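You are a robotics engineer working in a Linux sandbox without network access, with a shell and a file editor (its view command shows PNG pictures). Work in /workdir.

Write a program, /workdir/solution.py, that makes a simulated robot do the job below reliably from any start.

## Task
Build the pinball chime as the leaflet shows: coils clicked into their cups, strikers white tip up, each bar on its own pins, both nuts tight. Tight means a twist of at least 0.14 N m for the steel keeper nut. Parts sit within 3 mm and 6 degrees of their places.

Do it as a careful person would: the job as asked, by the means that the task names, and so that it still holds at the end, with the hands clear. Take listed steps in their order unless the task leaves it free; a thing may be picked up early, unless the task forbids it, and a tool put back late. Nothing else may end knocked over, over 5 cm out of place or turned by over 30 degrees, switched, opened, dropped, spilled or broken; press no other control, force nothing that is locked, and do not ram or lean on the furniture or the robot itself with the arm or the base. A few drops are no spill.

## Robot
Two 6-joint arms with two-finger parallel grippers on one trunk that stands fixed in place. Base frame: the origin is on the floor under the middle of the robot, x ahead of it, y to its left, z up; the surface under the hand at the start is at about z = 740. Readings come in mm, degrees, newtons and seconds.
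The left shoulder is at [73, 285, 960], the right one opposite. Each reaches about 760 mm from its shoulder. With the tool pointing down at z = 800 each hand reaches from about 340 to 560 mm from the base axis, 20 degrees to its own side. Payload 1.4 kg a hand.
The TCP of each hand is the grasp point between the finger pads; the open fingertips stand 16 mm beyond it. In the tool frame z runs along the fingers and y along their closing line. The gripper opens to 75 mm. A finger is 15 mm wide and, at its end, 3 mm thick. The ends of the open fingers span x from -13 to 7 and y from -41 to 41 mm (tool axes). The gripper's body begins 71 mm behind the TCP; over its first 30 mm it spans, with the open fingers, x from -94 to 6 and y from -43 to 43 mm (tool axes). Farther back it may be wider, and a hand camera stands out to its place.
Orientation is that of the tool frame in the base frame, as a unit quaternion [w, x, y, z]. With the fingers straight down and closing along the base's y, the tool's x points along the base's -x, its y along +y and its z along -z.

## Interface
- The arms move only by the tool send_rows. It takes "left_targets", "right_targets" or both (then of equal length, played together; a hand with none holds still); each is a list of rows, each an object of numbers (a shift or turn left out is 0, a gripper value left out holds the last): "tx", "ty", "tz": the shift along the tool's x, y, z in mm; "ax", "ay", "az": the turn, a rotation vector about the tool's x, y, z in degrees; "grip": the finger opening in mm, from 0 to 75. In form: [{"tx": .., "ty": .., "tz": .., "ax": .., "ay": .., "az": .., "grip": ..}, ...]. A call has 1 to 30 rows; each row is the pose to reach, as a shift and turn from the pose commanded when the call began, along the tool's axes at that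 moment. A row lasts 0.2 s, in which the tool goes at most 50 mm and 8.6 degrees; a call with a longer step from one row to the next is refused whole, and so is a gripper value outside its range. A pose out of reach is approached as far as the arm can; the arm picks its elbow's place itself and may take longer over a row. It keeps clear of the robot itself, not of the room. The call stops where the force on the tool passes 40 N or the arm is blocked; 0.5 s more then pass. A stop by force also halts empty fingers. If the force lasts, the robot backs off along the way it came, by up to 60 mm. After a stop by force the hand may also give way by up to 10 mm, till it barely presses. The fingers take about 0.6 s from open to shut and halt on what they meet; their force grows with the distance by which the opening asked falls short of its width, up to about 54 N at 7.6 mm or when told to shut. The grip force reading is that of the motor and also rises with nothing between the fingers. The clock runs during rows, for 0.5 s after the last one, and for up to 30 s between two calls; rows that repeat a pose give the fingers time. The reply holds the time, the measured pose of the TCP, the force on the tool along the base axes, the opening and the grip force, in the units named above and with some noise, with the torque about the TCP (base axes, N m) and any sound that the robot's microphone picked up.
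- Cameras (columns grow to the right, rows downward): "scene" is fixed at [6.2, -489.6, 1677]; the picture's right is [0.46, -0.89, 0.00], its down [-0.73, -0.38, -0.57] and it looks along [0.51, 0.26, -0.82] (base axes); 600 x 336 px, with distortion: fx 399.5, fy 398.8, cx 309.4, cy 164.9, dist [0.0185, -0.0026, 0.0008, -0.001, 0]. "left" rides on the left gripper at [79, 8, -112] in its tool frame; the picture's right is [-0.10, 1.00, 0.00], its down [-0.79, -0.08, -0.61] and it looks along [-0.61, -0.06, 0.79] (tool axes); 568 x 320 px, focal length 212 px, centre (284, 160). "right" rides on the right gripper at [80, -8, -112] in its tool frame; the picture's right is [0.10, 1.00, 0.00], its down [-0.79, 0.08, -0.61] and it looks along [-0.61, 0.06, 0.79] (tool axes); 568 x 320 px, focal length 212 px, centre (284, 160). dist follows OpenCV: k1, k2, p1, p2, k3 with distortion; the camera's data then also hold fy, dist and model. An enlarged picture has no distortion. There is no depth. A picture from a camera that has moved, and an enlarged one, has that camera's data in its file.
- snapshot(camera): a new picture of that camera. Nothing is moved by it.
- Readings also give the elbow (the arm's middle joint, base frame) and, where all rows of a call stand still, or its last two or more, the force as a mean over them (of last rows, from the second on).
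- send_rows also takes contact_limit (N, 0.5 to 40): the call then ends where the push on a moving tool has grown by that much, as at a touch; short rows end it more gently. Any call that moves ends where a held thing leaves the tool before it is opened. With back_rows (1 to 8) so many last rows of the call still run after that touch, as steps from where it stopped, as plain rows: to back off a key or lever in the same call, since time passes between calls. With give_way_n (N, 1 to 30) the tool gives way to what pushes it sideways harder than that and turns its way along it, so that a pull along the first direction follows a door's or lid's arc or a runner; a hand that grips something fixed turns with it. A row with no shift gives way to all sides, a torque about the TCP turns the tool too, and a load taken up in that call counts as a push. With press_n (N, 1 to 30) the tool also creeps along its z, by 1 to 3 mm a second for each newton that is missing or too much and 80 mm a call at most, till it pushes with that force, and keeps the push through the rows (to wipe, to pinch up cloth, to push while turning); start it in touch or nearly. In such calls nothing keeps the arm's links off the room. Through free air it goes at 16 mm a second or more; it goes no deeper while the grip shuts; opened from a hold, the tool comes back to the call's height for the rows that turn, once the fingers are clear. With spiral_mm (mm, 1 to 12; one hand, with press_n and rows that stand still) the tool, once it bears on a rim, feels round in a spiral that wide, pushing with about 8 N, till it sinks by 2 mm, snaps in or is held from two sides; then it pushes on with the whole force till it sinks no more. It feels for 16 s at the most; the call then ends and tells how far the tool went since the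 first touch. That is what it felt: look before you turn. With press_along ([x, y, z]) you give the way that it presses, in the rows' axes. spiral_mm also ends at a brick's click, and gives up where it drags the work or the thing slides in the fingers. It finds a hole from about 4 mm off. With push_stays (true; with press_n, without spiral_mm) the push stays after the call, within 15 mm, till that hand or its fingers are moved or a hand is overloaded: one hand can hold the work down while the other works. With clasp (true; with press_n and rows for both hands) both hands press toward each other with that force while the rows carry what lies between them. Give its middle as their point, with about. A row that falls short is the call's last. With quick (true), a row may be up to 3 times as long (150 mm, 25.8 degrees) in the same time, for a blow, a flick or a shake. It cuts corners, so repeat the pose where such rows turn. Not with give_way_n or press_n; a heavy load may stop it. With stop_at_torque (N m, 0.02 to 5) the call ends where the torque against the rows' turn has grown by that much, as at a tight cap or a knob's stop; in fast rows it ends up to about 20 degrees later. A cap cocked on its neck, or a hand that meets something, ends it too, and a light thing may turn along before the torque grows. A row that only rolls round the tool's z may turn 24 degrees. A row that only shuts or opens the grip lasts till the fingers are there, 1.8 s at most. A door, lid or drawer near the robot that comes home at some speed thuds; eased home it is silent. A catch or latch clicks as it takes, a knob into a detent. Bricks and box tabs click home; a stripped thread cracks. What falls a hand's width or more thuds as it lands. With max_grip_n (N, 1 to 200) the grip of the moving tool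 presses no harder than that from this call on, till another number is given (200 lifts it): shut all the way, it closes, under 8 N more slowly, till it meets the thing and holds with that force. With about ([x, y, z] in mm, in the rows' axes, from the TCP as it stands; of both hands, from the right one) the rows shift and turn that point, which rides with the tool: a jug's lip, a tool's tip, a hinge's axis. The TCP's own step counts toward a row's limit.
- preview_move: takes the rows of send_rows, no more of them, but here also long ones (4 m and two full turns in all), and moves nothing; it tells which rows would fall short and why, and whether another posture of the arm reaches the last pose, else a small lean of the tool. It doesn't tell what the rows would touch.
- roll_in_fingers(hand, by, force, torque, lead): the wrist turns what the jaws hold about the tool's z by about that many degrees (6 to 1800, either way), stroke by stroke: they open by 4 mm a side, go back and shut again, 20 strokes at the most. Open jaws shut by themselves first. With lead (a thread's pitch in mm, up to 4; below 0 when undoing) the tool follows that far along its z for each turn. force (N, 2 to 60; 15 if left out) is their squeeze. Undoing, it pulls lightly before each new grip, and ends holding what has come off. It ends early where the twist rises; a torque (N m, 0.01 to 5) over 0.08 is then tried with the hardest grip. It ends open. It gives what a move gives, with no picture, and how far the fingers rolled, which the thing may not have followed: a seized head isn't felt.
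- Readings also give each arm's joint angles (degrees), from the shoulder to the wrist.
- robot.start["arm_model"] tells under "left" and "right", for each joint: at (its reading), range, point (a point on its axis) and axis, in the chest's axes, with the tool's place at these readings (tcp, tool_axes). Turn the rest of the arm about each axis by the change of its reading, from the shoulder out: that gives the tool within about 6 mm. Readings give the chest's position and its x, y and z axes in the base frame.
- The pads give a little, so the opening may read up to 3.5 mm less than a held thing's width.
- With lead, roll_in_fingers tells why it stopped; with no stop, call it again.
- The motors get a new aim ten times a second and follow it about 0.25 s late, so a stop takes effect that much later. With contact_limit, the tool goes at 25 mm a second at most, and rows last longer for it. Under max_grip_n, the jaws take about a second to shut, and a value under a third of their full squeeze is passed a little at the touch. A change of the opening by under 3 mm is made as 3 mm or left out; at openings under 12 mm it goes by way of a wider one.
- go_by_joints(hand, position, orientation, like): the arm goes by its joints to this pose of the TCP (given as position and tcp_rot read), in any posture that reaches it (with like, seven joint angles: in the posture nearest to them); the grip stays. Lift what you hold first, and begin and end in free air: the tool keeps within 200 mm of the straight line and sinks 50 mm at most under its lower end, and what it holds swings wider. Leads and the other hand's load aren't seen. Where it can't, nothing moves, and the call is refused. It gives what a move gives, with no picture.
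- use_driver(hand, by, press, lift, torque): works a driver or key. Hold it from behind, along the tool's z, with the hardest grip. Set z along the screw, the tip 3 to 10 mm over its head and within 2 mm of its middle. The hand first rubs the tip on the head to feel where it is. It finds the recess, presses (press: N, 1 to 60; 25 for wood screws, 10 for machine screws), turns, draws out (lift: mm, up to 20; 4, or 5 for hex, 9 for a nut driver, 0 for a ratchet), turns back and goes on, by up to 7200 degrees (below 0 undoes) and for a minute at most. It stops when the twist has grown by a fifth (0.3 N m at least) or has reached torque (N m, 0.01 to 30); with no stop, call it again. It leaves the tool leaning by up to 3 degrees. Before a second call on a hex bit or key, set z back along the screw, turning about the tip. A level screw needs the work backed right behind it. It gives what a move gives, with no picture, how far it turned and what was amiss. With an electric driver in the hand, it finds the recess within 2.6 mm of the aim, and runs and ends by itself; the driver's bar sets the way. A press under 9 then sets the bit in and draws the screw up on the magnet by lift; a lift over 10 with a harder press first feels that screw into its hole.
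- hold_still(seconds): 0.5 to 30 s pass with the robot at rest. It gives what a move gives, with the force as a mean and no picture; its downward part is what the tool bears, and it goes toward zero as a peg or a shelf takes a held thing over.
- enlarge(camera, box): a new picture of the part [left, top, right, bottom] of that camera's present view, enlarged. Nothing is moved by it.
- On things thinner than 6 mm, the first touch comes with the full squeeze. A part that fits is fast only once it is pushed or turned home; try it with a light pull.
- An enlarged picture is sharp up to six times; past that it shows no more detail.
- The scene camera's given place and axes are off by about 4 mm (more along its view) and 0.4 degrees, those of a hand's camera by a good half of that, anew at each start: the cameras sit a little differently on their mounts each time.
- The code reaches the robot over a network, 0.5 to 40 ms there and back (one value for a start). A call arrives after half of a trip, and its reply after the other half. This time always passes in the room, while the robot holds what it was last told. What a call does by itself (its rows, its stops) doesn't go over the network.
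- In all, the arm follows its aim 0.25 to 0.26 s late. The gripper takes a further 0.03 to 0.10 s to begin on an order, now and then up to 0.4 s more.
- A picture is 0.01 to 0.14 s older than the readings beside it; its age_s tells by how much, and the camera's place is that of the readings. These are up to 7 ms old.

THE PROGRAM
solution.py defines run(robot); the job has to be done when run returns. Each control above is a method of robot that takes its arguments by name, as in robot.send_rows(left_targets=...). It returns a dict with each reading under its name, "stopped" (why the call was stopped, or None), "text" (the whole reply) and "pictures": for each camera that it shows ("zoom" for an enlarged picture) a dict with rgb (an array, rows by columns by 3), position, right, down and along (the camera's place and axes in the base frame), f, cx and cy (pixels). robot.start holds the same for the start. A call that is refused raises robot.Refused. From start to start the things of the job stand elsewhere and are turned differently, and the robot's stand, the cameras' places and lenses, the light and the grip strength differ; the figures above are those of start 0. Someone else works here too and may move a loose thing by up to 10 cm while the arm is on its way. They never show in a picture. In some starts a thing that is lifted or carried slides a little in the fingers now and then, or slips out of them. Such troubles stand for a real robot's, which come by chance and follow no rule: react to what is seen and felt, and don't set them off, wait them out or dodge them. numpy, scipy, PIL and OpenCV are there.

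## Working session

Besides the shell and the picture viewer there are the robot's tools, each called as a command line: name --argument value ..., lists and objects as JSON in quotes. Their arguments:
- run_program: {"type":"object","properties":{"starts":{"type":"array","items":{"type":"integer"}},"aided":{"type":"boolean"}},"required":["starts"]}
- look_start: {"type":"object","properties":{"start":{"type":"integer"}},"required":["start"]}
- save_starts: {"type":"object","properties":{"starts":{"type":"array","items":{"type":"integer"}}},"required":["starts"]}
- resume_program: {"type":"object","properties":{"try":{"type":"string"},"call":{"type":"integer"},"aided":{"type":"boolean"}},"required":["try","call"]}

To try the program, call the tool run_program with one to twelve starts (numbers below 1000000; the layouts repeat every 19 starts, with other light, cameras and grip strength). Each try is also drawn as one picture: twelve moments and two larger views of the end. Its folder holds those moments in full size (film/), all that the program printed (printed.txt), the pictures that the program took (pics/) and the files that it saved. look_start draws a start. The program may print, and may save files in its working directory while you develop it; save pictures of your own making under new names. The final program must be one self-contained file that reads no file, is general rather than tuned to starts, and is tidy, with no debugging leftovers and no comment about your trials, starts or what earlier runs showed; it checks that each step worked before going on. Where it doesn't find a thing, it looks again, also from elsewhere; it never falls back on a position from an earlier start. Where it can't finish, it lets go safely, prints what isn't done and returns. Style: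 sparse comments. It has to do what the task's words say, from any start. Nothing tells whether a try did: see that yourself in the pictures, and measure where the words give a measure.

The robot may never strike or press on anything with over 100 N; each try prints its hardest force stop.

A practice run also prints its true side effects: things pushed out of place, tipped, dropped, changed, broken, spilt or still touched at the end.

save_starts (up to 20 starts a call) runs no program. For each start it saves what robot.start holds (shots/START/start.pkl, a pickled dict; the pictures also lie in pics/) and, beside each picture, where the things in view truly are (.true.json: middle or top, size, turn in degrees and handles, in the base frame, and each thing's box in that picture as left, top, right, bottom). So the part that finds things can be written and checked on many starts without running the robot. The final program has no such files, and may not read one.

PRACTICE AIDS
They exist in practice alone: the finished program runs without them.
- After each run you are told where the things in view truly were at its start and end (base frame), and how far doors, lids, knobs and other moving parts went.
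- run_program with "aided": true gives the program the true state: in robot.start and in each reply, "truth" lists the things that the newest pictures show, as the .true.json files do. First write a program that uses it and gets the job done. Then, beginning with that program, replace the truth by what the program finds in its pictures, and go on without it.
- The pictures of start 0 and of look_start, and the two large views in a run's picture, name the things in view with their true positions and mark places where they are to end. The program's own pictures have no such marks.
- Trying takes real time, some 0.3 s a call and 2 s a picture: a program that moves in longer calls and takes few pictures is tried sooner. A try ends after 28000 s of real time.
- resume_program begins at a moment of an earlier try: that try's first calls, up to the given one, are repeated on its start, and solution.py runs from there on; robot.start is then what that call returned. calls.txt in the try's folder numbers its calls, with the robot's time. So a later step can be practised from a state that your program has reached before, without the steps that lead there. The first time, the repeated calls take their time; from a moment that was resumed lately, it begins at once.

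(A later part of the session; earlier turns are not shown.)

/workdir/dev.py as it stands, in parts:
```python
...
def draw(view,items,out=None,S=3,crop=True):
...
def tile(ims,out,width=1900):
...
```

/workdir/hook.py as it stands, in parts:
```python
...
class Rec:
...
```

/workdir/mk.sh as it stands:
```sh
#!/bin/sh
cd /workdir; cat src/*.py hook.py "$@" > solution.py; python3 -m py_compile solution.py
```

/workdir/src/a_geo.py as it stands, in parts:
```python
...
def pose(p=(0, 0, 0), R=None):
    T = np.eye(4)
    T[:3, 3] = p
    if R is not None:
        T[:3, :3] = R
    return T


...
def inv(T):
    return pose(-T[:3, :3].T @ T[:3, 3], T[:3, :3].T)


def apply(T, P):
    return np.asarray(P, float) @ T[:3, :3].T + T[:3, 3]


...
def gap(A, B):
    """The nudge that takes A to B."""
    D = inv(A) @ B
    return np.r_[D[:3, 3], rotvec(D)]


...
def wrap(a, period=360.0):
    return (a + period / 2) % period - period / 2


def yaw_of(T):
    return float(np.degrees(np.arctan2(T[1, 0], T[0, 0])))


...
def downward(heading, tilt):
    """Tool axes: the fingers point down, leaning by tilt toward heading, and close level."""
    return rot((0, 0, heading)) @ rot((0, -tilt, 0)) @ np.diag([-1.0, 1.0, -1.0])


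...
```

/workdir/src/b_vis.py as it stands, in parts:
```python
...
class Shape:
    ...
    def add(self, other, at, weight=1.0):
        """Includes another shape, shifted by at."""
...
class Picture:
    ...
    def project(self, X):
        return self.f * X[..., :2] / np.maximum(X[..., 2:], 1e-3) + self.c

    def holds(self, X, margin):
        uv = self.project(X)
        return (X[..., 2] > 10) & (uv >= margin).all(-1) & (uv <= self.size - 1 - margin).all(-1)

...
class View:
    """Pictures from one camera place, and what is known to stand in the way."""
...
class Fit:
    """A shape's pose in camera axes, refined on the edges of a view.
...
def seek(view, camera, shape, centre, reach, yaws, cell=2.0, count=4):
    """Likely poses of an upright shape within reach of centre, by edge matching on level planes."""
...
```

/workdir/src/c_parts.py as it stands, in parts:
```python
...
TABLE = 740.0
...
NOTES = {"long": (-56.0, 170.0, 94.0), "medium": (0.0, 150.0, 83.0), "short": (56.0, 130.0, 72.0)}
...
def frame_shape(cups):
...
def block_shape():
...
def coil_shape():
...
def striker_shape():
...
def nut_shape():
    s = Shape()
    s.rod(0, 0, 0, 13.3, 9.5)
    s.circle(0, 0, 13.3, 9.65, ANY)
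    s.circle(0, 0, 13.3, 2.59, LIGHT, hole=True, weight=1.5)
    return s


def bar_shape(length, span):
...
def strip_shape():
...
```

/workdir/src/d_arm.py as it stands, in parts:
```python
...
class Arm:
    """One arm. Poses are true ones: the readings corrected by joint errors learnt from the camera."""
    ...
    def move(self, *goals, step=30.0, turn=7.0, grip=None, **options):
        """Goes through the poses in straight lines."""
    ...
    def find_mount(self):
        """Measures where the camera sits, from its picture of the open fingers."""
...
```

View /workdir/tmp/m.png

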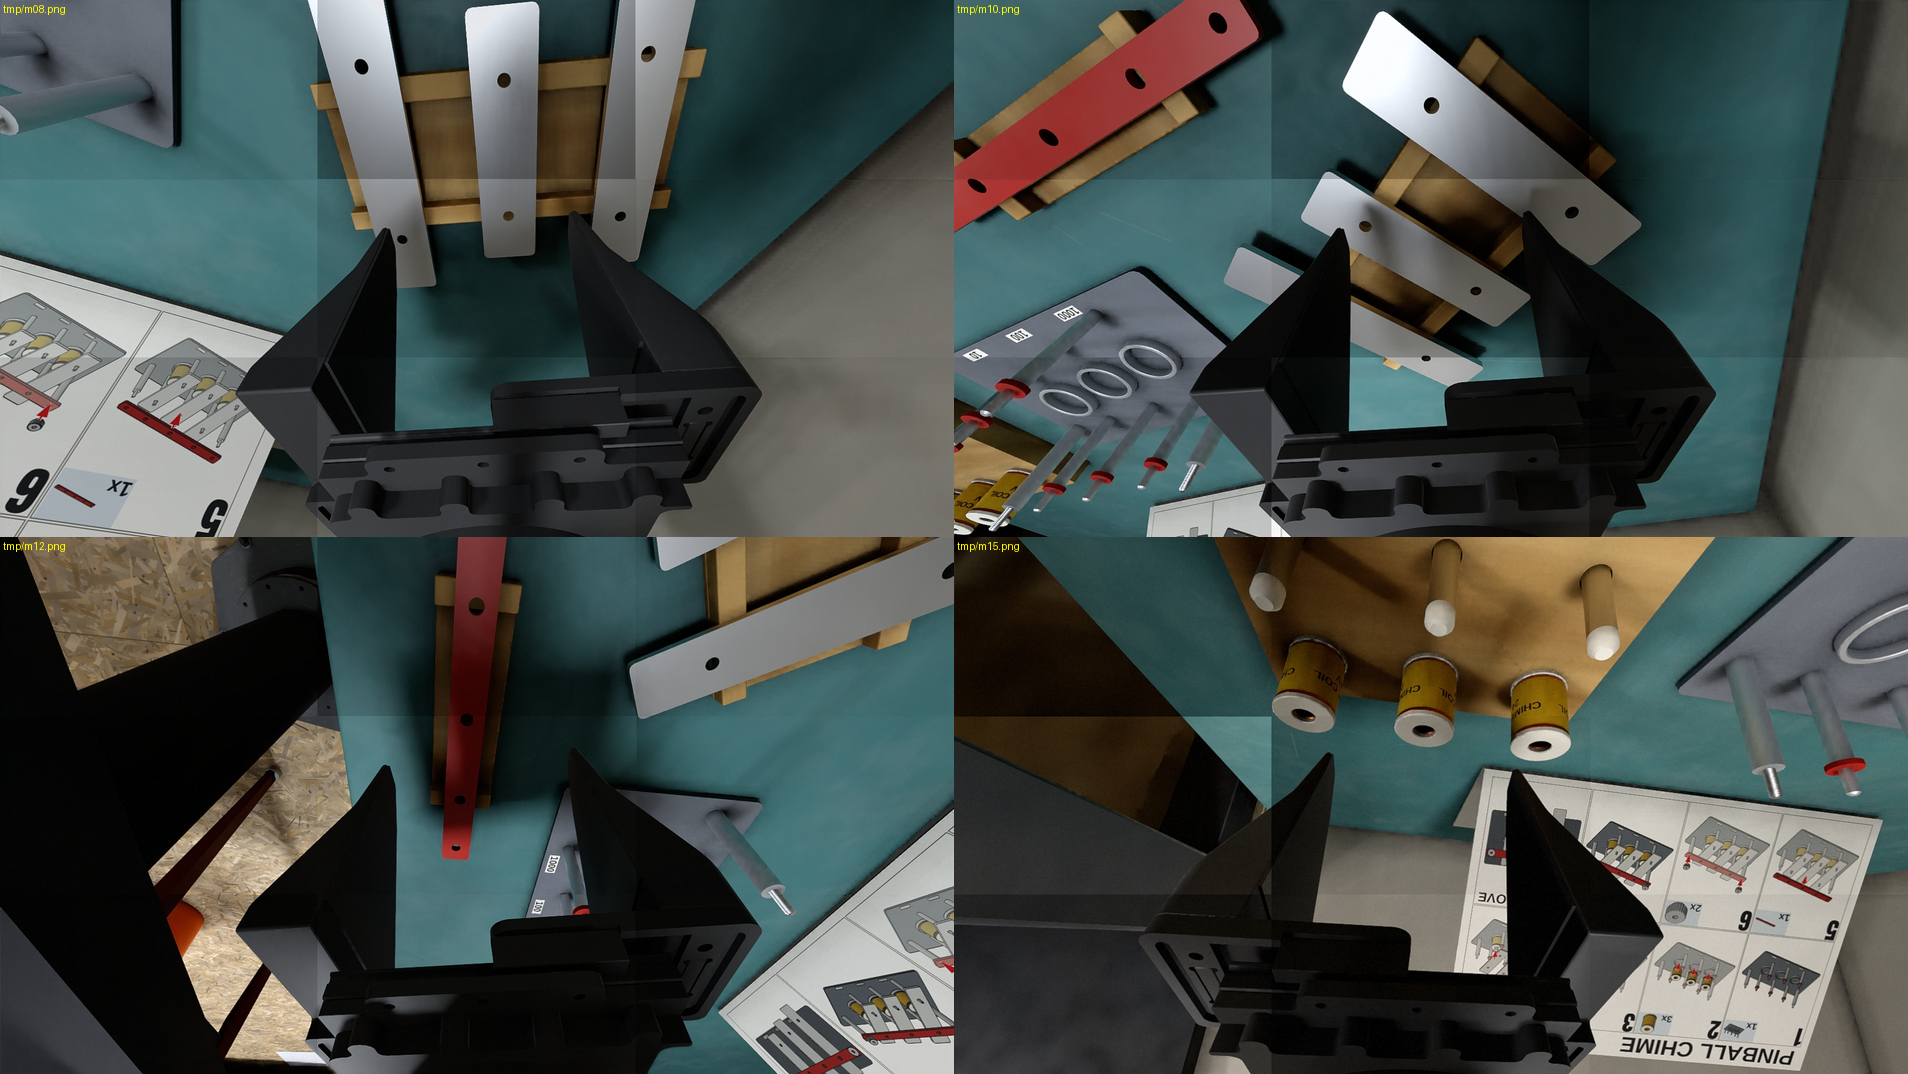

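```bash
cd /workdir; cat > e2.py <<'E'
def scene_view(robot):
    lens=Picture(robot.start['pictures']['scene'])
    g=np.array([(x,y,TABLE+30) for x in np.arange(230,840,30) for y in np.arange(-660,600,30)],float)
    X=apply(inv(lens.pose),g);uv=lens.project(X)[lens.holds(X,0)]
    lo,hi=np.maximum(uv.min(0)-8,0),np.minimum(uv.max(0)+8,lens.size)
    span=lens.size/np.clip(np.median(X[:,2])/lens.f/1.1,2,5)
    n=np.ceil((hi-lo-4)/(span-4)).astype(int)
    out=[]
    for u in np.linspace(lo[0],hi[0]-span[0],n[0]):
        for v in np.linspace(lo[1],hi[1]-span[1],n[1]):
            if ((uv>=(u,v))&(uv<=(u,v)+span)).all(1).any():
                box=[int(round(k)) for k in np.clip((u,v,u+span[0],v+span[1]),0,np.tile(lens.size,2))]
                out.append(robot.enlarge(camera='scene',box=box)['pictures']['zoom'])
    return out
def run(robot):
    robot=Rec(robot);state={k:v for k,v in robot.start.items() if k!='pictures'}
    L,R=Arm(robot,'left',state),Arm(robot,'right',state)
    L.move(pose((280,280,980),downward(0,0)));R.move(pose((280,-280,980),downward(0,0)))
    r=robot.snapshot(camera='scene');truth=r['truth']
    t0=_tm.time();pics=scene_view(robot);print(len(pics),_tm.time()-t0)
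    hands={}
    for a in (L,R):
        m=a.mount.copy();print(a.side,a.find_mount(),gap(inv(m),inv(a.mount)))
        r2=robot.snapshot(camera=a.side);hands[a.side]=r2['pictures'][a.side];truth=truth+r2['truth']
    _pk.dump(dict(wide=r['pictures']['scene'],pics=pics,truth=truth,hands=hands),open('log.pkl','wb'))
E
./mk.sh e2.py
```

```text
(no output)
```

run_program --starts '[19,20,21,22,23,24,25,26,27,28]' --aided true

```text
start 19: the program ran to its end; ended at 5 s after 20 calls; force stops 0; side effects: none; picture: runs/007_start19/film.png
truly, at the start (base frame, mm): chime frame middle [532.0, -278.0, 784.0], turned -123.0 degrees; chime striker middle [443.0, -456.0, 773.0], turned -118.0 degrees; long chime bar middle [678.0, -70.0, 756.0], turned -124.0 degrees; chime striker middle [414.0, -511.0, 773.0], turned -118.0 degrees; medium chime bar middle [752.0, 39.0, 756.0], turned -124.0 degrees; chime striker middle [385.0, -565.0, 773.0], turned -118.0 degrees; short chime bar middle [715.0, -16.0, 756.0], turned -124.0 degrees; red keeper strip middle [503.0, -62.0, 756.0], turned -124.0 degrees; chime coil middle [504.0, -486.0, 781.0], turned -118.0 degrees; chime coil middle [474.0, -543.0, 781.0], turned -118.0 degrees; chime coil middle [444.0, -599.0, 781.0], turned -118.0 degrees; steel keeper nut middle [373.0, -449.0, 768.0], turned -118.0 degrees; steel keeper nut middle [340.0, -511.0, 768.0], turned -118.0 degrees; chime parts block middle [414.0, -511.0, 750.0], turned -118.0 degrees; keeper rest middle [503.0, -62.0, 747.0], turned -34.0 degrees
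truly, at the end (base frame, mm): chime frame middle [532.0, -278.0, 784.0], turned -123.0 degrees; chime striker middle [443.0, -456.0, 773.0], turned -118.0 degrees; long chime bar middle [678.0, -70.0, 756.0], turned -124.0 degrees; chime striker middle [414.0, -511.0, 773.0], turned -118.0 degrees; medium chime bar middle [752.0, 39.0, 756.0], turned -124.0 degrees; chime striker middle [385.0, -565.0, 773.0], turned -118.0 degrees; short chime bar middle [715.0, -16.0, 756.0], turned -124.0 degrees; red keeper strip middle [503.0, -62.0, 756.0], turned -124.0 degrees; chime coil middle [504.0, -486.0, 781.0], turned -118.0 degrees; chime coil middle [474.0, -543.0, 781.0], turned -118.0 degrees; chime coil middle [444.0, -599.0, 781.0], turned -118.0 degrees; steel keeper nut middle [373.0, -449.0, 768.0], turned -118.0 degrees; steel keeper nut middle [340.0, -511.0, 768.0], turned -118.0 degrees; chime parts block middle [414.0, -511.0, 750.0], turned -118.0 degrees; keeper rest middle [503.0, -62.0, 747.0], turned -34.0 degrees
9 3.3459153175354004
left True [-0.79  0.17  0.1  -0.    0.   -0.  ]
right True [ 1.16 -0.42  1.38  0.    0.    0.  ]

start 20: the program ran to its end; ended at 4 s after 15 calls; force stops 0; side effects: none; picture: runs/007_start20/film.png
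truly, at the start (base frame, mm): chime frame middle [466.0, 74.0, 784.0], turned -78.0 degrees; chime striker middle [549.0, -115.0, 773.0], turned -76.0 degrees; long chime bar middle [436.0, 284.0, 756.0], turned -97.0 degrees; chime striker middle [564.0, -175.0, 773.0], turned -76.0 degrees; medium chime bar middle [453.0, 415.0, 756.0], turned -97.0 degrees; chime striker middle [579.0, -235.0, 773.0], turned -76.0 degrees; short chime bar middle [444.0, 349.0, 756.0], turned -97.0 degrees; red keeper strip middle [297.0, 202.0, 756.0], turned -78.0 degrees; chime coil middle [614.0, -96.0, 781.0], turned -76.0 degrees; chime coil middle [630.0, -159.0, 781.0], turned -76.0 degrees; chime coil middle [645.0, -221.0, 781.0], turned -76.0 degrees; steel keeper nut middle [492.0, -157.0, 768.0], turned -76.0 degrees; steel keeper nut middle [509.0, -225.0, 768.0], turned -76.0 degrees; keeper rest middle [297.0, 202.0, 747.0], turned 12.0 degrees; chime bar rest middle [444.0, 349.0, 747.0], turned -97.0 degrees
truly, at the end (base frame, mm): chime frame middle [466.0, 74.0, 784.0], turned -78.0 degrees; chime striker middle [549.0, -115.0, 773.0], turned -76.0 degrees; long chime bar middle [436.0, 284.0, 756.0], turned -97.0 degrees; chime striker middle [564.0, -175.0, 773.0], turned -76.0 degrees; medium chime bar middle [453.0, 415.0, 756.0], turned -97.0 degrees; chime striker middle [579.0, -235.0, 773.0], turned -76.0 degrees; short chime bar middle [444.0, 349.0, 756.0], turned -97.0 degrees; red keeper strip middle [297.0, 202.0, 756.0], turned -78.0 degrees; chime coil middle [614.0, -96.0, 781.0], turned -76.0 degrees; chime coil middle [630.0, -159.0, 781.0], turned -76.0 degrees; chime coil middle [645.0, -221.0, 781.0], turned -76.0 degrees; steel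 keeper nut middle [492.0, -157.0, 768.0], turned -76.0 degrees; steel keeper nut middle [509.0, -225.0, 768.0], turned -76.0 degrees; keeper rest middle [297.0, 202.0, 747.0], turned 12.0 degrees; chime bar rest middle [444.0, 349.0, 747.0], turned -97.0 degrees; chime parts block middle [564.0, -175.0, 750.0], turned -76.0 degrees
4 1.2260313034057617
left True [ 0.18  1.44 -0.66  0.    0.   -0.  ]
right True [-2.06 -0.32  1.91 -0.    0.    0.  ]

start 21: the program ran to its end; ended at 4 s after 17 calls; force stops 0; side effects: none; picture: runs/007_start21/film.png
truly, at the start (base frame, mm): chime frame middle [502.0, 109.0, 784.0], turned -78.0 degrees; chime striker middle [542.0, -95.0, 773.0], turned -77.0 degrees; long chime bar middle [476.0, 335.0, 756.0], turned -48.0 degrees; chime striker middle [556.0, -156.0, 773.0], turned -77.0 degrees; medium chime bar middle [388.0, 433.0, 756.0], turned -48.0 degrees; chime striker middle [569.0, -216.0, 773.0], turned -77.0 degrees; short chime bar middle [432.0, 384.0, 756.0], turned -48.0 degrees; red keeper strip middle [332.0, 238.0, 756.0], turned -78.0 degrees; chime coil middle [608.0, -78.0, 781.0], turned -77.0 degrees; chime coil middle [622.0, -141.0, 781.0], turned -77.0 degrees; chime coil middle [636.0, -203.0, 781.0], turned -77.0 degrees; steel keeper nut middle [485.0, -136.0, 768.0], turned -77.0 degrees; steel keeper nut middle [500.0, -204.0, 768.0], turned -77.0 degrees; keeper rest middle [332.0, 238.0, 747.0], turned 12.0 degrees; chime bar rest middle [432.0, 384.0, 747.0], turned -48.0 degrees; chime parts block middle [556.0, -156.0, 750.0], turned -77.0 degrees
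truly, at the end (base frame, mm): chime frame middle [502.0, 109.0, 784.0], turned -78.0 degrees; chime striker middle [542.0, -95.0, 773.0], turned -77.0 degrees; long chime bar middle [476.0, 335.0, 756.0], turned -48.0 degrees; chime striker middle [556.0, -156.0, 773.0], turned -77.0 degrees; medium chime bar middle [388.0, 433.0, 756.0], turned -48.0 degrees; chime striker middle [569.0, -216.0, 773.0], turned -77.0 degrees; short chime bar middle [432.0, 384.0, 756.0], turned -48.0 degrees; red keeper strip middle [332.0, 238.0, 756.0], turned -78.0 degrees; chime coil middle [608.0, -78.0, 781.0], turned -77.0 degrees; chime coil middle [622.0, -141.0, 781.0], turned -77.0 degrees; chime coil middle [636.0, -203.0, 781.0], turned -77.0 degrees; steel keeper nut middle [485.0, -136.0, 768.0], turned -77.0 degrees; steel keeper nut middle [500.0, -204.0, 768.0], turned -77.0 degrees; keeper rest middle [332.0, 238.0, 747.0], turned 12.0 degrees; chime bar rest middle [432.0, 384.0, 747.0], turned -48.0 degrees; chime parts block middle [556.0, -156.0, 750.0], turned -77.0 degrees
6 2.2679598331451416
left True [-1.52 -0.83  0.79 -0.   -0.    0.  ]
right True [ 0.51  3.2   2.49  0.    0.   -0.  ]

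start 22: the program ran to its end; ended at 4 s after 15 calls; force stops 0; side effects: none; picture: runs/007_start22/film.png
truly, at the start (base frame, mm): chime frame middle [502.0, 109.0, 784.0], turned -78.0 degrees; chime striker middle [530.0, -99.0, 773.0], turned -80.0 degrees; long chime bar middle [565.0, 354.0, 756.0], turned -69.0 degrees; chime striker middle [541.0, -160.0, 773.0], turned -80.0 degrees; medium chime bar middle [517.0, 476.0, 756.0], turned -69.0 degrees; chime striker middle [552.0, -221.0, 773.0], turned -80.0 degrees; short chime bar middle [541.0, 415.0, 756.0], turned -69.0 degrees; red keeper strip middle [343.0, 300.0, 756.0], turned -84.0 degrees; chime coil middle [596.0, -85.0, 781.0], turned -80.0 degrees; chime coil middle [608.0, -148.0, 781.0], turned -80.0 degrees; chime coil middle [620.0, -211.0, 781.0], turned -80.0 degrees; steel keeper nut middle [471.0, -138.0, 768.0], turned -80.0 degrees; steel keeper nut middle [484.0, -206.0, 768.0], turned -80.0 degrees; keeper rest middle [343.0, 300.0, 747.0], turned 6.0 degrees; chime bar rest middle [541.0, 415.0, 747.0], turned -69.0 degrees
truly, at the end (base frame, mm): chime frame middle [502.0, 109.0, 784.0], turned -78.0 degrees; chime striker middle [530.0, -99.0, 773.0], turned -80.0 degrees; long chime bar middle [565.0, 354.0, 756.0], turned -69.0 degrees; chime striker middle [541.0, -160.0, 773.0], turned -80.0 degrees; medium chime bar middle [517.0, 476.0, 756.0], turned -69.0 degrees; chime striker middle [552.0, -221.0, 773.0], turned -80.0 degrees; short chime bar middle [541.0, 415.0, 756.0], turned -69.0 degrees; red keeper strip middle [343.0, 300.0, 756.0], turned -84.0 degrees; chime coil middle [596.0, -85.0, 781.0], turned -80.0 degrees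; chime coil middle [608.0, -148.0, 781.0], turned -80.0 degrees; chime coil middle [620.0, -211.0, 781.0], turned -80.0 degrees; steel keeper nut middle [471.0, -138.0, 768.0], turned -80.0 degrees; steel keeper nut middle [484.0, -206.0, 768.0], turned -80.0 degrees; keeper rest middle [343.0, 300.0, 747.0], turned 6.0 degrees; chime parts block middle [541.0, -160.0, 750.0], turned -80.0 degrees; chime bar rest middle [541.0, 415.0, 747.0], turned -69.0 degrees
4 1.5624749660491943
left True [ 1.75  1.07 -0.98 -0.    0.    0.  ]
right True [-5.71 -0.94  2.04 -0.    0.   -0.  ]

start 23: the program ran to its end; ended at 5 s after 20 calls; force stops 0; side effects: none; picture: runs/007_start23/film.png
truly, at the start (base frame, mm): chime frame middle [502.0, 109.0, 784.0], turned -78.0 degrees; chime striker middle [590.0, -110.0, 773.0], turned -97.0 degrees; long chime bar middle [573.0, 357.0, 756.0], turned -54.0 degrees; chime striker middle [583.0, -171.0, 773.0], turned -97.0 degrees; medium chime bar middle [495.0, 464.0, 756.0], turned -54.0 degrees; chime striker middle [575.0, -233.0, 773.0], turned -97.0 degrees; short chime bar middle [534.0, 410.0, 756.0], turned -54.0 degrees; red keeper strip middle [340.0, 301.0, 756.0], turned -73.0 degrees; chime coil middle [658.0, -116.0, 781.0], turned -97.0 degrees; chime coil middle [650.0, -179.0, 781.0], turned -97.0 degrees; chime coil middle [643.0, -243.0, 781.0], turned -97.0 degrees; steel keeper nut middle [522.0, -129.0, 768.0], turned -97.0 degrees; steel keeper nut middle [514.0, -198.0, 768.0], turned -97.0 degrees; keeper rest middle [340.0, 301.0, 747.0], turned 17.0 degrees; chime bar rest middle [534.0, 410.0, 747.0], turned -54.0 degrees
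truly, at the end (base frame, mm): chime frame middle [502.0, 109.0, 784.0], turned -78.0 degrees; chime striker middle [590.0, -110.0, 773.0], turned -97.0 degrees; long chime bar middle [573.0, 357.0, 756.0], turned -54.0 degrees; chime striker middle [583.0, -171.0, 773.0], turned -97.0 degrees; medium chime bar middle [495.0, 464.0, 756.0], turned -54.0 degrees; chime striker middle [575.0, -233.0, 773.0], turned -97.0 degrees; short chime bar middle [534.0, 410.0, 756.0], turned -54.0 degrees; red keeper strip middle [340.0, 301.0, 756.0], turned -73.0 degrees; chime coil middle [658.0, -116.0, 781.0], turned -97.0 degrees; chime coil middle [650.0, -179.0, 781.0], turned -97.0 degrees; chime coil middle [643.0, -243.0, 781.0], turned -97.0 degrees; steel keeper nut middle [522.0, -129.0, 768.0], turned -97.0 degrees; steel keeper nut middle [514.0, -198.0, 768.0], turned -97.0 degrees; keeper rest middle [340.0, 301.0, 747.0], turned 17.0 degrees; chime bar rest middle [534.0, 410.0, 747.0], turned -54.0 degrees; chime parts block middle [583.0, -171.0, 750.0], turned -97.0 degrees
9 2.969064235687256
left True [ 0.27 -0.39 -0.35  0.    0.   -0.  ]
right True [-3.56  1.42  3.9  -0.    0.    0.  ]

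start 24: the program ran to its end; ended at 5 s after 17 calls; force stops 0; side effects: none; picture: runs/007_start24/film.png
truly, at the start (base frame, mm): chime frame middle [487.0, 80.0, 784.0], turned -95.0 degrees; chime striker middle [524.0, -99.0, 773.0], turned -78.0 degrees; long chime bar middle [497.0, 362.0, 756.0], turned -55.0 degrees; chime striker middle [536.0, -159.0, 773.0], turned -78.0 degrees; medium chime bar middle [420.0, 470.0, 756.0], turned -55.0 degrees; chime striker middle [549.0, -220.0, 773.0], turned -78.0 degrees; short chime bar middle [459.0, 416.0, 756.0], turned -55.0 degrees; red keeper strip middle [333.0, 240.0, 756.0], turned -84.0 degrees; chime coil middle [590.0, -83.0, 781.0], turned -78.0 degrees; chime coil middle [603.0, -146.0, 781.0], turned -78.0 degrees; chime coil middle [616.0, -208.0, 781.0], turned -78.0 degrees; steel keeper nut middle [466.0, -138.0, 768.0], turned -78.0 degrees; steel keeper nut middle [480.0, -207.0, 768.0], turned -78.0 degrees; chime bar rest middle [459.0, 416.0, 747.0], turned -55.0 degrees; keeper rest middle [333.0, 240.0, 747.0], turned 6.0 degrees
truly, at the end (base frame, mm): chime frame middle [487.0, 80.0, 784.0], turned -95.0 degrees; chime striker middle [524.0, -99.0, 773.0], turned -78.0 degrees; long chime bar middle [497.0, 362.0, 756.0], turned -55.0 degrees; chime striker middle [536.0, -159.0, 773.0], turned -78.0 degrees; medium chime bar middle [420.0, 470.0, 756.0], turned -55.0 degrees; chime striker middle [549.0, -220.0, 773.0], turned -78.0 degrees; short chime bar middle [459.0, 416.0, 756.0], turned -55.0 degrees; red keeper strip middle [333.0, 240.0, 756.0], turned -84.0 degrees; chime coil middle [590.0, -83.0, 781.0], turned -78.0 degrees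; chime coil middle [603.0, -146.0, 781.0], turned -78.0 degrees; chime coil middle [616.0, -208.0, 781.0], turned -78.0 degrees; steel keeper nut middle [466.0, -138.0, 768.0], turned -78.0 degrees; steel keeper nut middle [480.0, -207.0, 768.0], turned -78.0 degrees; keeper rest middle [333.0, 240.0, 747.0], turned 6.0 degrees; chime bar rest middle [459.0, 416.0, 747.0], turned -55.0 degrees; chime parts block middle [536.0, -159.0, 750.0], turned -78.0 degrees
6 1.8771908283233643
left True [ 0.14 -1.24 -1.48  0.    0.   -0.  ]
right True [-3.87  3.84  3.26  0.    0.   -0.  ]

start 25: the program ran to its end; ended at 4 s after 17 calls; force stops 0; side effects: none; picture: runs/007_start25/film.png
truly, at the start (base frame, mm): chime frame middle [493.0, 93.0, 784.0], turned -83.0 degrees; chime striker middle [547.0, -97.0, 773.0], turned -81.0 degrees; long chime bar middle [568.0, 355.0, 756.0], turned -55.0 degrees; chime striker middle [557.0, -158.0, 773.0], turned -81.0 degrees; medium chime bar middle [492.0, 463.0, 756.0], turned -55.0 degrees; chime striker middle [566.0, -219.0, 773.0], turned -81.0 degrees; short chime bar middle [530.0, 409.0, 756.0], turned -55.0 degrees; red keeper strip middle [329.0, 250.0, 756.0], turned -81.0 degrees; chime coil middle [614.0, -84.0, 781.0], turned -81.0 degrees; chime coil middle [624.0, -148.0, 781.0], turned -81.0 degrees; chime coil middle [634.0, -211.0, 781.0], turned -81.0 degrees; steel keeper nut middle [487.0, -134.0, 768.0], turned -81.0 degrees; steel keeper nut middle [498.0, -203.0, 768.0], turned -81.0 degrees; keeper rest middle [329.0, 250.0, 747.0], turned 9.0 degrees; chime bar rest middle [530.0, 409.0, 747.0], turned -55.0 degrees
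truly, at the end (base frame, mm): chime frame middle [493.0, 93.0, 784.0], turned -83.0 degrees; chime striker middle [547.0, -97.0, 773.0], turned -81.0 degrees; long chime bar middle [568.0, 355.0, 756.0], turned -55.0 degrees; chime striker middle [557.0, -158.0, 773.0], turned -81.0 degrees; medium chime bar middle [492.0, 463.0, 756.0], turned -55.0 degrees; chime striker middle [566.0, -219.0, 773.0], turned -81.0 degrees; short chime bar middle [530.0, 409.0, 756.0], turned -55.0 degrees; red keeper strip middle [329.0, 250.0, 756.0], turned -81.0 degrees; chime coil middle [614.0, -84.0, 781.0], turned -81.0 degrees; chime coil middle [624.0, -148.0, 781.0], turned -81.0 degrees; chime coil middle [634.0, -211.0, 781.0], turned -81.0 degrees; steel keeper nut middle [487.0, -134.0, 768.0], turned -81.0 degrees; steel keeper nut middle [498.0, -203.0, 768.0], turned -81.0 degrees; keeper rest middle [329.0, 250.0, 747.0], turned 9.0 degrees; chime bar rest middle [530.0, 409.0, 747.0], turned -55.0 degrees; chime parts block middle [557.0, -158.0, 750.0], turned -81.0 degrees
6 1.680798053741455
left True [ 2.45  0.51 -1.7   0.   -0.   -0.  ]
right True [ 0.96 -0.92 -1.85 -0.   -0.    0.  ]

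start 26: the program ran to its end; ended at 4 s after 15 calls; force stops 0; side effects: none; picture: runs/007_start26/film.png
truly, at the start (base frame, mm): chime frame middle [495.0, 105.0, 784.0], turned -65.0 degrees; chime striker middle [545.0, -103.0, 773.0], turned -89.0 degrees; long chime bar middle [446.0, 328.0, 756.0], turned -100.0 degrees; chime striker middle [546.0, -165.0, 773.0], turned -89.0 degrees; medium chime bar middle [467.0, 458.0, 756.0], turned -100.0 degrees; chime striker middle [547.0, -227.0, 773.0], turned -89.0 degrees; short chime bar middle [456.0, 393.0, 756.0], turned -100.0 degrees; red keeper strip middle [332.0, 238.0, 756.0], turned -78.0 degrees; chime coil middle [613.0, -100.0, 781.0], turned -89.0 degrees; chime coil middle [614.0, -164.0, 781.0], turned -89.0 degrees; chime coil middle [615.0, -228.0, 781.0], turned -89.0 degrees; steel keeper nut middle [481.0, -131.0, 768.0], turned -89.0 degrees; steel keeper nut middle [482.0, -201.0, 768.0], turned -89.0 degrees; keeper rest middle [332.0, 238.0, 747.0], turned 12.0 degrees; chime bar rest middle [456.0, 393.0, 747.0], turned -100.0 degrees
truly, at the end (base frame, mm): chime frame middle [495.0, 105.0, 784.0], turned -65.0 degrees; chime striker middle [545.0, -103.0, 773.0], turned -89.0 degrees; long chime bar middle [446.0, 328.0, 756.0], turned -100.0 degrees; chime striker middle [546.0, -165.0, 773.0], turned -89.0 degrees; medium chime bar middle [467.0, 458.0, 756.0], turned -100.0 degrees; chime striker middle [547.0, -227.0, 773.0], turned -89.0 degrees; short chime bar middle [456.0, 393.0, 756.0], turned -100.0 degrees; red keeper strip middle [332.0, 238.0, 756.0], turned -78.0 degrees; chime coil middle [613.0, -100.0, 781.0], turned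 -89.0 degrees; chime coil middle [614.0, -164.0, 781.0], turned -89.0 degrees; chime coil middle [615.0, -228.0, 781.0], turned -89.0 degrees; steel keeper nut middle [481.0, -131.0, 768.0], turned -89.0 degrees; steel keeper nut middle [482.0, -201.0, 768.0], turned -89.0 degrees; keeper rest middle [332.0, 238.0, 747.0], turned 12.0 degrees; chime bar rest middle [456.0, 393.0, 747.0], turned -100.0 degrees; chime parts block middle [546.0, -165.0, 750.0], turned -89.0 degrees
4 1.701972246170044
left True [-0.28  0.29  0.46  0.    0.   -0.  ]
right True [-2.25 -1.77 -1.4   0.    0.    0.  ]

start 27: the program ran to its end; ended at 4 s after 17 calls; force stops 0; side effects: none; picture: runs/007_start27/film.png
truly, at the start (base frame, mm): chime frame middle [502.0, 103.0, 784.0], turned -80.0 degrees; chime striker middle [536.0, -98.0, 773.0], turned -85.0 degrees; long chime bar middle [446.0, 328.0, 756.0], turned -114.0 degrees; chime striker middle [542.0, -160.0, 773.0], turned -85.0 degrees; medium chime bar middle [499.0, 448.0, 756.0], turned -114.0 degrees; chime striker middle [548.0, -222.0, 773.0], turned -85.0 degrees; short chime bar middle [472.0, 388.0, 756.0], turned -114.0 degrees; red keeper strip middle [332.0, 238.0, 756.0], turned -78.0 degrees; chime coil middle [604.0, -90.0, 781.0], turned -85.0 degrees; chime coil middle [610.0, -154.0, 781.0], turned -85.0 degrees; chime coil middle [615.0, -218.0, 781.0], turned -85.0 degrees; steel keeper nut middle [474.0, -131.0, 768.0], turned -85.0 degrees; steel keeper nut middle [480.0, -201.0, 768.0], turned -85.0 degrees; keeper rest middle [332.0, 238.0, 747.0], turned 12.0 degrees; chime bar rest middle [472.0, 388.0, 747.0], turned -114.0 degrees
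truly, at the end (base frame, mm): chime frame middle [502.0, 103.0, 784.0], turned -80.0 degrees; chime striker middle [536.0, -98.0, 773.0], turned -85.0 degrees; long chime bar middle [446.0, 328.0, 756.0], turned -114.0 degrees; chime striker middle [542.0, -160.0, 773.0], turned -85.0 degrees; medium chime bar middle [499.0, 448.0, 756.0], turned -114.0 degrees; chime striker middle [548.0, -222.0, 773.0], turned -85.0 degrees; short chime bar middle [472.0, 388.0, 756.0], turned -114.0 degrees; red keeper strip middle [332.0, 238.0, 756.0], turned -78.0 degrees; chime coil middle [604.0, -90.0, 781.0], turned -85.0 degrees; chime coil middle [610.0, -154.0, 781.0], turned -85.0 degrees; chime coil middle [615.0, -218.0, 781.0], turned -85.0 degrees; steel keeper nut middle [474.0, -131.0, 768.0], turned -85.0 degrees; steel keeper nut middle [480.0, -201.0, 768.0], turned -85.0 degrees; keeper rest middle [332.0, 238.0, 747.0], turned 12.0 degrees; chime bar rest middle [472.0, 388.0, 747.0], turned -114.0 degrees; chime parts block middle [542.0, -160.0, 750.0], turned -85.0 degrees
6 1.9836235046386719
left True [-2.19  0.65  1.49  0.    0.   -0.  ]
right True [ 0.25  0.76  2.2   0.   -0.   -0.  ]

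start 28: the program ran to its end; ended at 5 s after 15 calls; force stops 0; side effects: none; picture: runs/007_start28/film.png
truly, at the start (base frame, mm): chime frame middle [466.0, 74.0, 784.0], turned -78.0 degrees; chime striker middle [540.0, -127.0, 773.0], turned -99.0 degrees; long chime bar middle [512.0, 331.0, 756.0], turned -66.0 degrees; chime striker middle [530.0, -188.0, 773.0], turned -99.0 degrees; medium chime bar middle [458.0, 452.0, 756.0], turned -66.0 degrees; chime striker middle [520.0, -249.0, 773.0], turned -99.0 degrees; short chime bar middle [485.0, 391.0, 756.0], turned -66.0 degrees; red keeper strip middle [292.0, 229.0, 756.0], turned -88.0 degrees; chime coil middle [608.0, -136.0, 781.0], turned -99.0 degrees; chime coil middle [597.0, -199.0, 781.0], turned -99.0 degrees; chime coil middle [587.0, -263.0, 781.0], turned -99.0 degrees; steel keeper nut middle [472.0, -143.0, 768.0], turned -99.0 degrees; steel keeper nut middle [460.0, -212.0, 768.0], turned -99.0 degrees; keeper rest middle [292.0, 229.0, 747.0], turned 2.0 degrees; chime bar rest middle [485.0, 391.0, 747.0], turned -66.0 degrees
truly, at the end (base frame, mm): chime frame middle [466.0, 74.0, 784.0], turned -78.0 degrees; chime striker middle [540.0, -127.0, 773.0], turned -99.0 degrees; long chime bar middle [512.0, 331.0, 756.0], turned -66.0 degrees; chime striker middle [530.0, -188.0, 773.0], turned -99.0 degrees; medium chime bar middle [458.0, 452.0, 756.0], turned -66.0 degrees; chime striker middle [520.0, -249.0, 773.0], turned -99.0 degrees; short chime bar middle [485.0, 391.0, 756.0], turned -66.0 degrees; red keeper strip middle [292.0, 229.0, 756.0], turned -88.0 degrees; chime coil middle [608.0, -136.0, 781.0], turned -99.0 degrees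; chime coil middle [597.0, -199.0, 781.0], turned -99.0 degrees; chime coil middle [587.0, -263.0, 781.0], turned -99.0 degrees; steel keeper nut middle [472.0, -143.0, 768.0], turned -99.0 degrees; steel keeper nut middle [460.0, -212.0, 768.0], turned -99.0 degrees; keeper rest middle [292.0, 229.0, 747.0], turned 2.0 degrees; chime bar rest middle [485.0, 391.0, 747.0], turned -66.0 degrees; chime parts block middle [530.0, -188.0, 750.0], turned -99.0 degrees
4 1.3329100608825684
left True [ 0.79  0.66 -0.09 -0.    0.    0.  ]
right True [-1.67 -3.03 -0.46 -0.    0.   -0.  ]
```

```bash
cd /workdir; cat > s1.py <<'E'
from dev import *
import time
def stocked():
    s=block_shape()
    for x in(-1,0,1):
        s.add(coil_shape(),(64*x,68,21),0.5);s.add(striker_shape(),(62*x,0.4,5),0.3)
    for x in(-35,35): s.add(nut_shape(),(x,-64.7,21),0.5)
    return s
items=[('chime frame',frame_shape(NOTES),TABLE,360),('chime parts block',stocked(),TABLE,360),('red keeper strip',strip_shape(),754,180)]+[(n+' chime bar',bar_shape(*NOTES[n][1:]),754,180) for n in NOTES]
ims=[]
for d in sorted(glob.glob('runs/007_start*')):
    l=pickle.load(open(d+'/log.pkl','rb'));v=View([Picture(p) for p in l['pics']]);cam=v.pictures[0].pose
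    print(d,len(v.pictures),round(v.pictures[0].f));found=[]
    for name,sh,lev,per in items:
        t0=time.time()
        c=seek(v,cam,sh,np.array([520,-30,lev]),620,np.arange(0,per,4),4,6);t1=time.time()
        fs=[Fit(v,sh,inv(cam)@T,(10,10,2,.3,.3,4),10) for T in c];k=int(np.argmax([f.score for f in fs]));T=cam@fs[k].T;found.append((sh,fs[k].T))
        tr=[t for t in l['truth'] if t['name']==name]
        e=(np.r_[T[:2,3]-tr[0]['centre'][:2],wrap(yaw_of(T)-tr[0]['yaw'],per)]) if tr else None
        print(f'   {name:20}',np.array([f.score for f in fs]),fs[k].count,e,round(t1-t0,1),round(time.time()-t1,1))
    v.pictures.insert(0,Picture(l['wide']));ims.append(draw(v,found))
tile(ims,'tmp/a.png')
E
python3 s1.py
```

```text
runs/007_start19 9 1015
   chime frame          [0.87 0.34 0.29 0.49 0.87 0.24] 869 [-0.41 -6.97 -0.64] 1.6 0.4
   chime parts block    [0.79 0.27 0.32 0.79 0.28 0.37] 899 [-2.49 -7.28 -0.4 ] 1.3 0.3
   red keeper strip     [0.15 0.15 0.19 0.18 0.13 0.15] 218 [ 111.58 -201.86    0.5 ] 0.4 0.1
   long chime bar       [0.32 0.41 0.34 0.4  0.4  0.48] 172 [ 172.26 -219.65   85.3 ] 0.4 0.1
   medium chime bar     [0.49 0.28 0.35 0.41 0.37 0.47] 161 [ -62.02 -122.26    4.98] 0.4 0.1
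   short chime bar      [0.41 0.43 0.39 0.4  0.34 0.4 ] 145 [ 245.55 -398.14   73.5 ] 0.4 0.1
runs/007_start20 4 993
   chime frame          [0.2  0.2  0.19 0.19 0.35 0.19] 878 [-0.44  3.68 -0.77] 1.1 0.3
   chime parts block    [0.74 0.24 0.74 0.2  0.74 0.38] 898 [-1.12  3.18  0.17] 0.9 0.2
   red keeper strip     [0.53 0.46 0.43 0.38 0.37 0.53] 218 [-1.17  6.47 -0.41] 0.3 0.1
   long chime bar       [0.54 0.44 0.41 0.39 0.41 0.37] 145 [-125.94 -323.09  -87.52] 0.3 0.1
   medium chime bar     [0.42 0.44 0.34 0.47 0.51 0.37] 137 [-123.91 -278.06   89.59] 0.3 0.1
   short chime bar      [0.46 0.41 0.4  0.37 0.45 0.33] 125 [-133.69 -375.8   -88.27] 0.3 0.1
runs/007_start21 6 995
   chime frame          [0.64 0.28 0.22 0.2  0.21 0.19] 875 [-6.25  3.76 -0.06] 1.3 0.4
   chime parts block    [0.43 0.22 0.17 0.2  0.18 0.18] 896 [-5.57  2.27 -0.01] 1.0 0.3
   red keeper strip     [0.89 0.53 0.55 0.89 0.52 0.55] 218 [-6.1   2.77 -0.18] 0.3 0.1
   long chime bar       [0.76 0.51 0.3  0.4  0.53 0.44] 172 [-7.81  2.46  0.1 ] 0.3 0.1
   medium chime bar     [0.79 0.59 0.47 0.47 0.4  0.36] 161 [-8.09  3.41  0.08] 0.3 0.1
   short chime bar      [0.82 0.31 0.53 0.38 0.48 0.37] 145 [-7.94  3.03  0.11] 0.3 0.1
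runs/007_start22 4 988
   chime frame          [0.85 0.37 0.33 0.51 0.85 0.22] 896 [ 9.26  0.38 -0.53] 1.2 0.3
   chime parts block    [0.69 0.69 0.69 0.16 0.3  0.34] 906 [ 8.59 -2.11  0.28] 1.0 0.3
   red keeper strip     [0.93 0.58 0.53 0.92 0.92 0.53] 218 [ 9.62  1.79 -0.27] 0.3 0.1
   long chime bar       [0.73 0.49 0.53 0.56 0.38 0.55] 172 [10.6   1.09  0.32] 0.3 0.1
   medium chime bar     [0.76 0.52 0.46 0.42 0.49 0.5 ] 161 [10.46  2.08  0.37] 0.3 0.1
   short chime bar      [0.79 0.45 0.5  0.59 0.39 0.47] 145 [10.56  2.03  0.44] 0.3 0.1
runs/007_start23 9 1061
   chime frame          [0.9  0.34 0.33 0.9  0.47 0.44] 905 [ 5.97 -0.95 -0.31] 1.5 0.3
   chime parts block    [0.72 0.72 0.17 0.28 0.23 0.3 ] 905 [ 6.48 -1.25  0.15] 1.3 0.3
   red keeper strip     [0.34 0.29 0.34 0.24 0.11 0.28] 218 [ 226.72 -192.76   -5.41] 0.4 0.1
   long chime bar       [0.65 0.47 0.45 0.58 0.53 0.46] 172 [420.84 -81.41  64.62] 0.4 0.1
   medium chime bar     [0.76 0.58 0.56 0.4  0.6  0.56] 137 [ 5.76 -0.59  0.39] 0.4 0.1
   short chime bar      [0.81 0.43 0.44 0.53 0.54 0.57] 145 [6.1  0.27 0.42] 0.3 0.1
runs/007_start24 6 1016
   chime frame          [0.87 0.27 0.31 0.87 0.48 0.17] 906 [-0.28 -2.57  0.88] 1.3 0.3
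   chime parts block    [0.66 0.24 0.16 0.67 0.29 0.14] 875 [ 0.98 -2.93 -0.12] 1.0 0.3
   red keeper strip     [0.84 0.49 0.5  0.5  0.49 0.53] 218 [-2.09 -3.56  0.72] 0.3 0.1
   long chime bar       [0.82 0.51 0.53 0.49 0.43 0.47] 172 [-3.04 -3.01  0.8 ] 0.3 0.1
   medium chime bar     [0.5  0.51 0.49 0.45 0.51 0.54] 156 [ 206.47 -634.35   66.67] 0.3 0.1
   short chime bar      [0.61 0.52 0.37 0.49 0.47 0.78] 145 [-3.44 -3.54  1.16] 0.3 0.1
runs/007_start25 6 1002
   chime frame          [0.21 0.21 0.21 0.2  0.22 0.24] 854 [-190.02 -211.54   90.09] 1.2 0.4
   chime parts block    [0.66 0.3  0.66 0.2  0.28 0.16] 898 [ 1.37 -2.59 -0.34] 1.1 0.3
   red keeper strip     [0.15 0.19 0.12 0.2  0.18 0.22] 218 [252.75  79.64 -58.57] 0.3 0.1
   long chime bar       [0.76 0.36 0.35 0.52 0.33 0.35] 172 [ 4.39 -1.66 -0.04] 0.3 0.1
   medium chime bar     [0.75 0.33 0.53 0.43 0.41 0.35] 161 [ 4.44 -1.56 -0.1 ] 0.3 0.1
   short chime bar      [0.78 0.36 0.41 0.41 0.4  0.46] 145 [ 4.4  -1.5  -0.05] 0.3 0.1
runs/007_start26 4 1260
   chime frame          [0.81 0.33 0.46 0.31 0.81 0.28] 857 [-4.69  1.83 -0.58] 1.0 0.3
   chime parts block    [0.65 0.42 0.27 0.26 0.26 0.65] 900 [-4.82  2.09 -0.36] 0.9 0.2
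   red keeper strip     [0.2  0.22 0.28 0.17 0.15 0.15] 164 [173.57 -18.76 -17.87] 0.2 0.1
   long chime bar       [0.74 0.53 0.36 0.54 0.43 0.64] 172 [-3.68  4.85 -0.52] 0.2 0.1
   medium chime bar     [0.55 0.43 0.47 0.54 0.55 0.43] 161 [ 159.08 -577.55  -79.43] 0.3 0.1
   short chime bar      [0.4  0.6  0.46 0.54 0.46 0.51] 145 [ 170.33 -535.09  -78.98] 0.2 0.1
runs/007_start27 6 1260
   chime frame          [0.79 0.31 0.29 0.48 0.48 0.18] 856 [-0.68 -3.96 -0.4 ] 1.2 0.4
   chime parts block    [0.77 0.77 0.77 0.4  0.2  0.77] 904 [-0.75 -3.21  0.2 ] 1.0 0.3
   red keeper strip     [0.34 0.12 0.19 0.17 0.33 0.15] 110 [-23.44  35.44 -14.63] 0.3 0.1
   long chime bar       [0.6  0.6  0.57 0.51 0.54 0.41] 172 [ 182.01 -488.73  -60.78] 0.3 0.1
   medium chime bar     [0.53 0.53 0.52 0.4  0.47 0.4 ] 161 [ 125.49 -565.44  -60.8 ] 0.3 0.1
   short chime bar      [0.56 0.51 0.51 0.43 0.53 0.48] 125 [-179.12 -278.86  -68.18] 0.3 0.1
runs/007_start28 4 958
   chime frame          [0.47 0.28 0.22 0.21 0.16 0.22] 872 [ 7.67 -1.76 -0.61] 1.1 0.3
   chime parts block    [0.72 0.31 0.25 0.72 0.72 0.31] 833 [ 5.95 -4.46 -0.63] 0.9 0.3
   red keeper strip     [0.23 0.22 0.25 0.23 0.2  0.27] 218 [ 238.24 -155.49    9.36] 0.2 0.1
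   long chime bar       [0.73 0.38 0.46 0.49 0.36 0.4 ] 172 [ 8.46 -0.4  -0.5 ] 0.3 0.1
   medium chime bar     [0.78 0.4  0.42 0.44 0.53 0.45] 161 [ 9.21 -0.49 -0.2 ] 0.3 0.1
   short chime bar      [0.79 0.45 0.53 0.36 0.45 0.53] 145 [ 8.83  0.07 -0.04] 0.3 0.1
```

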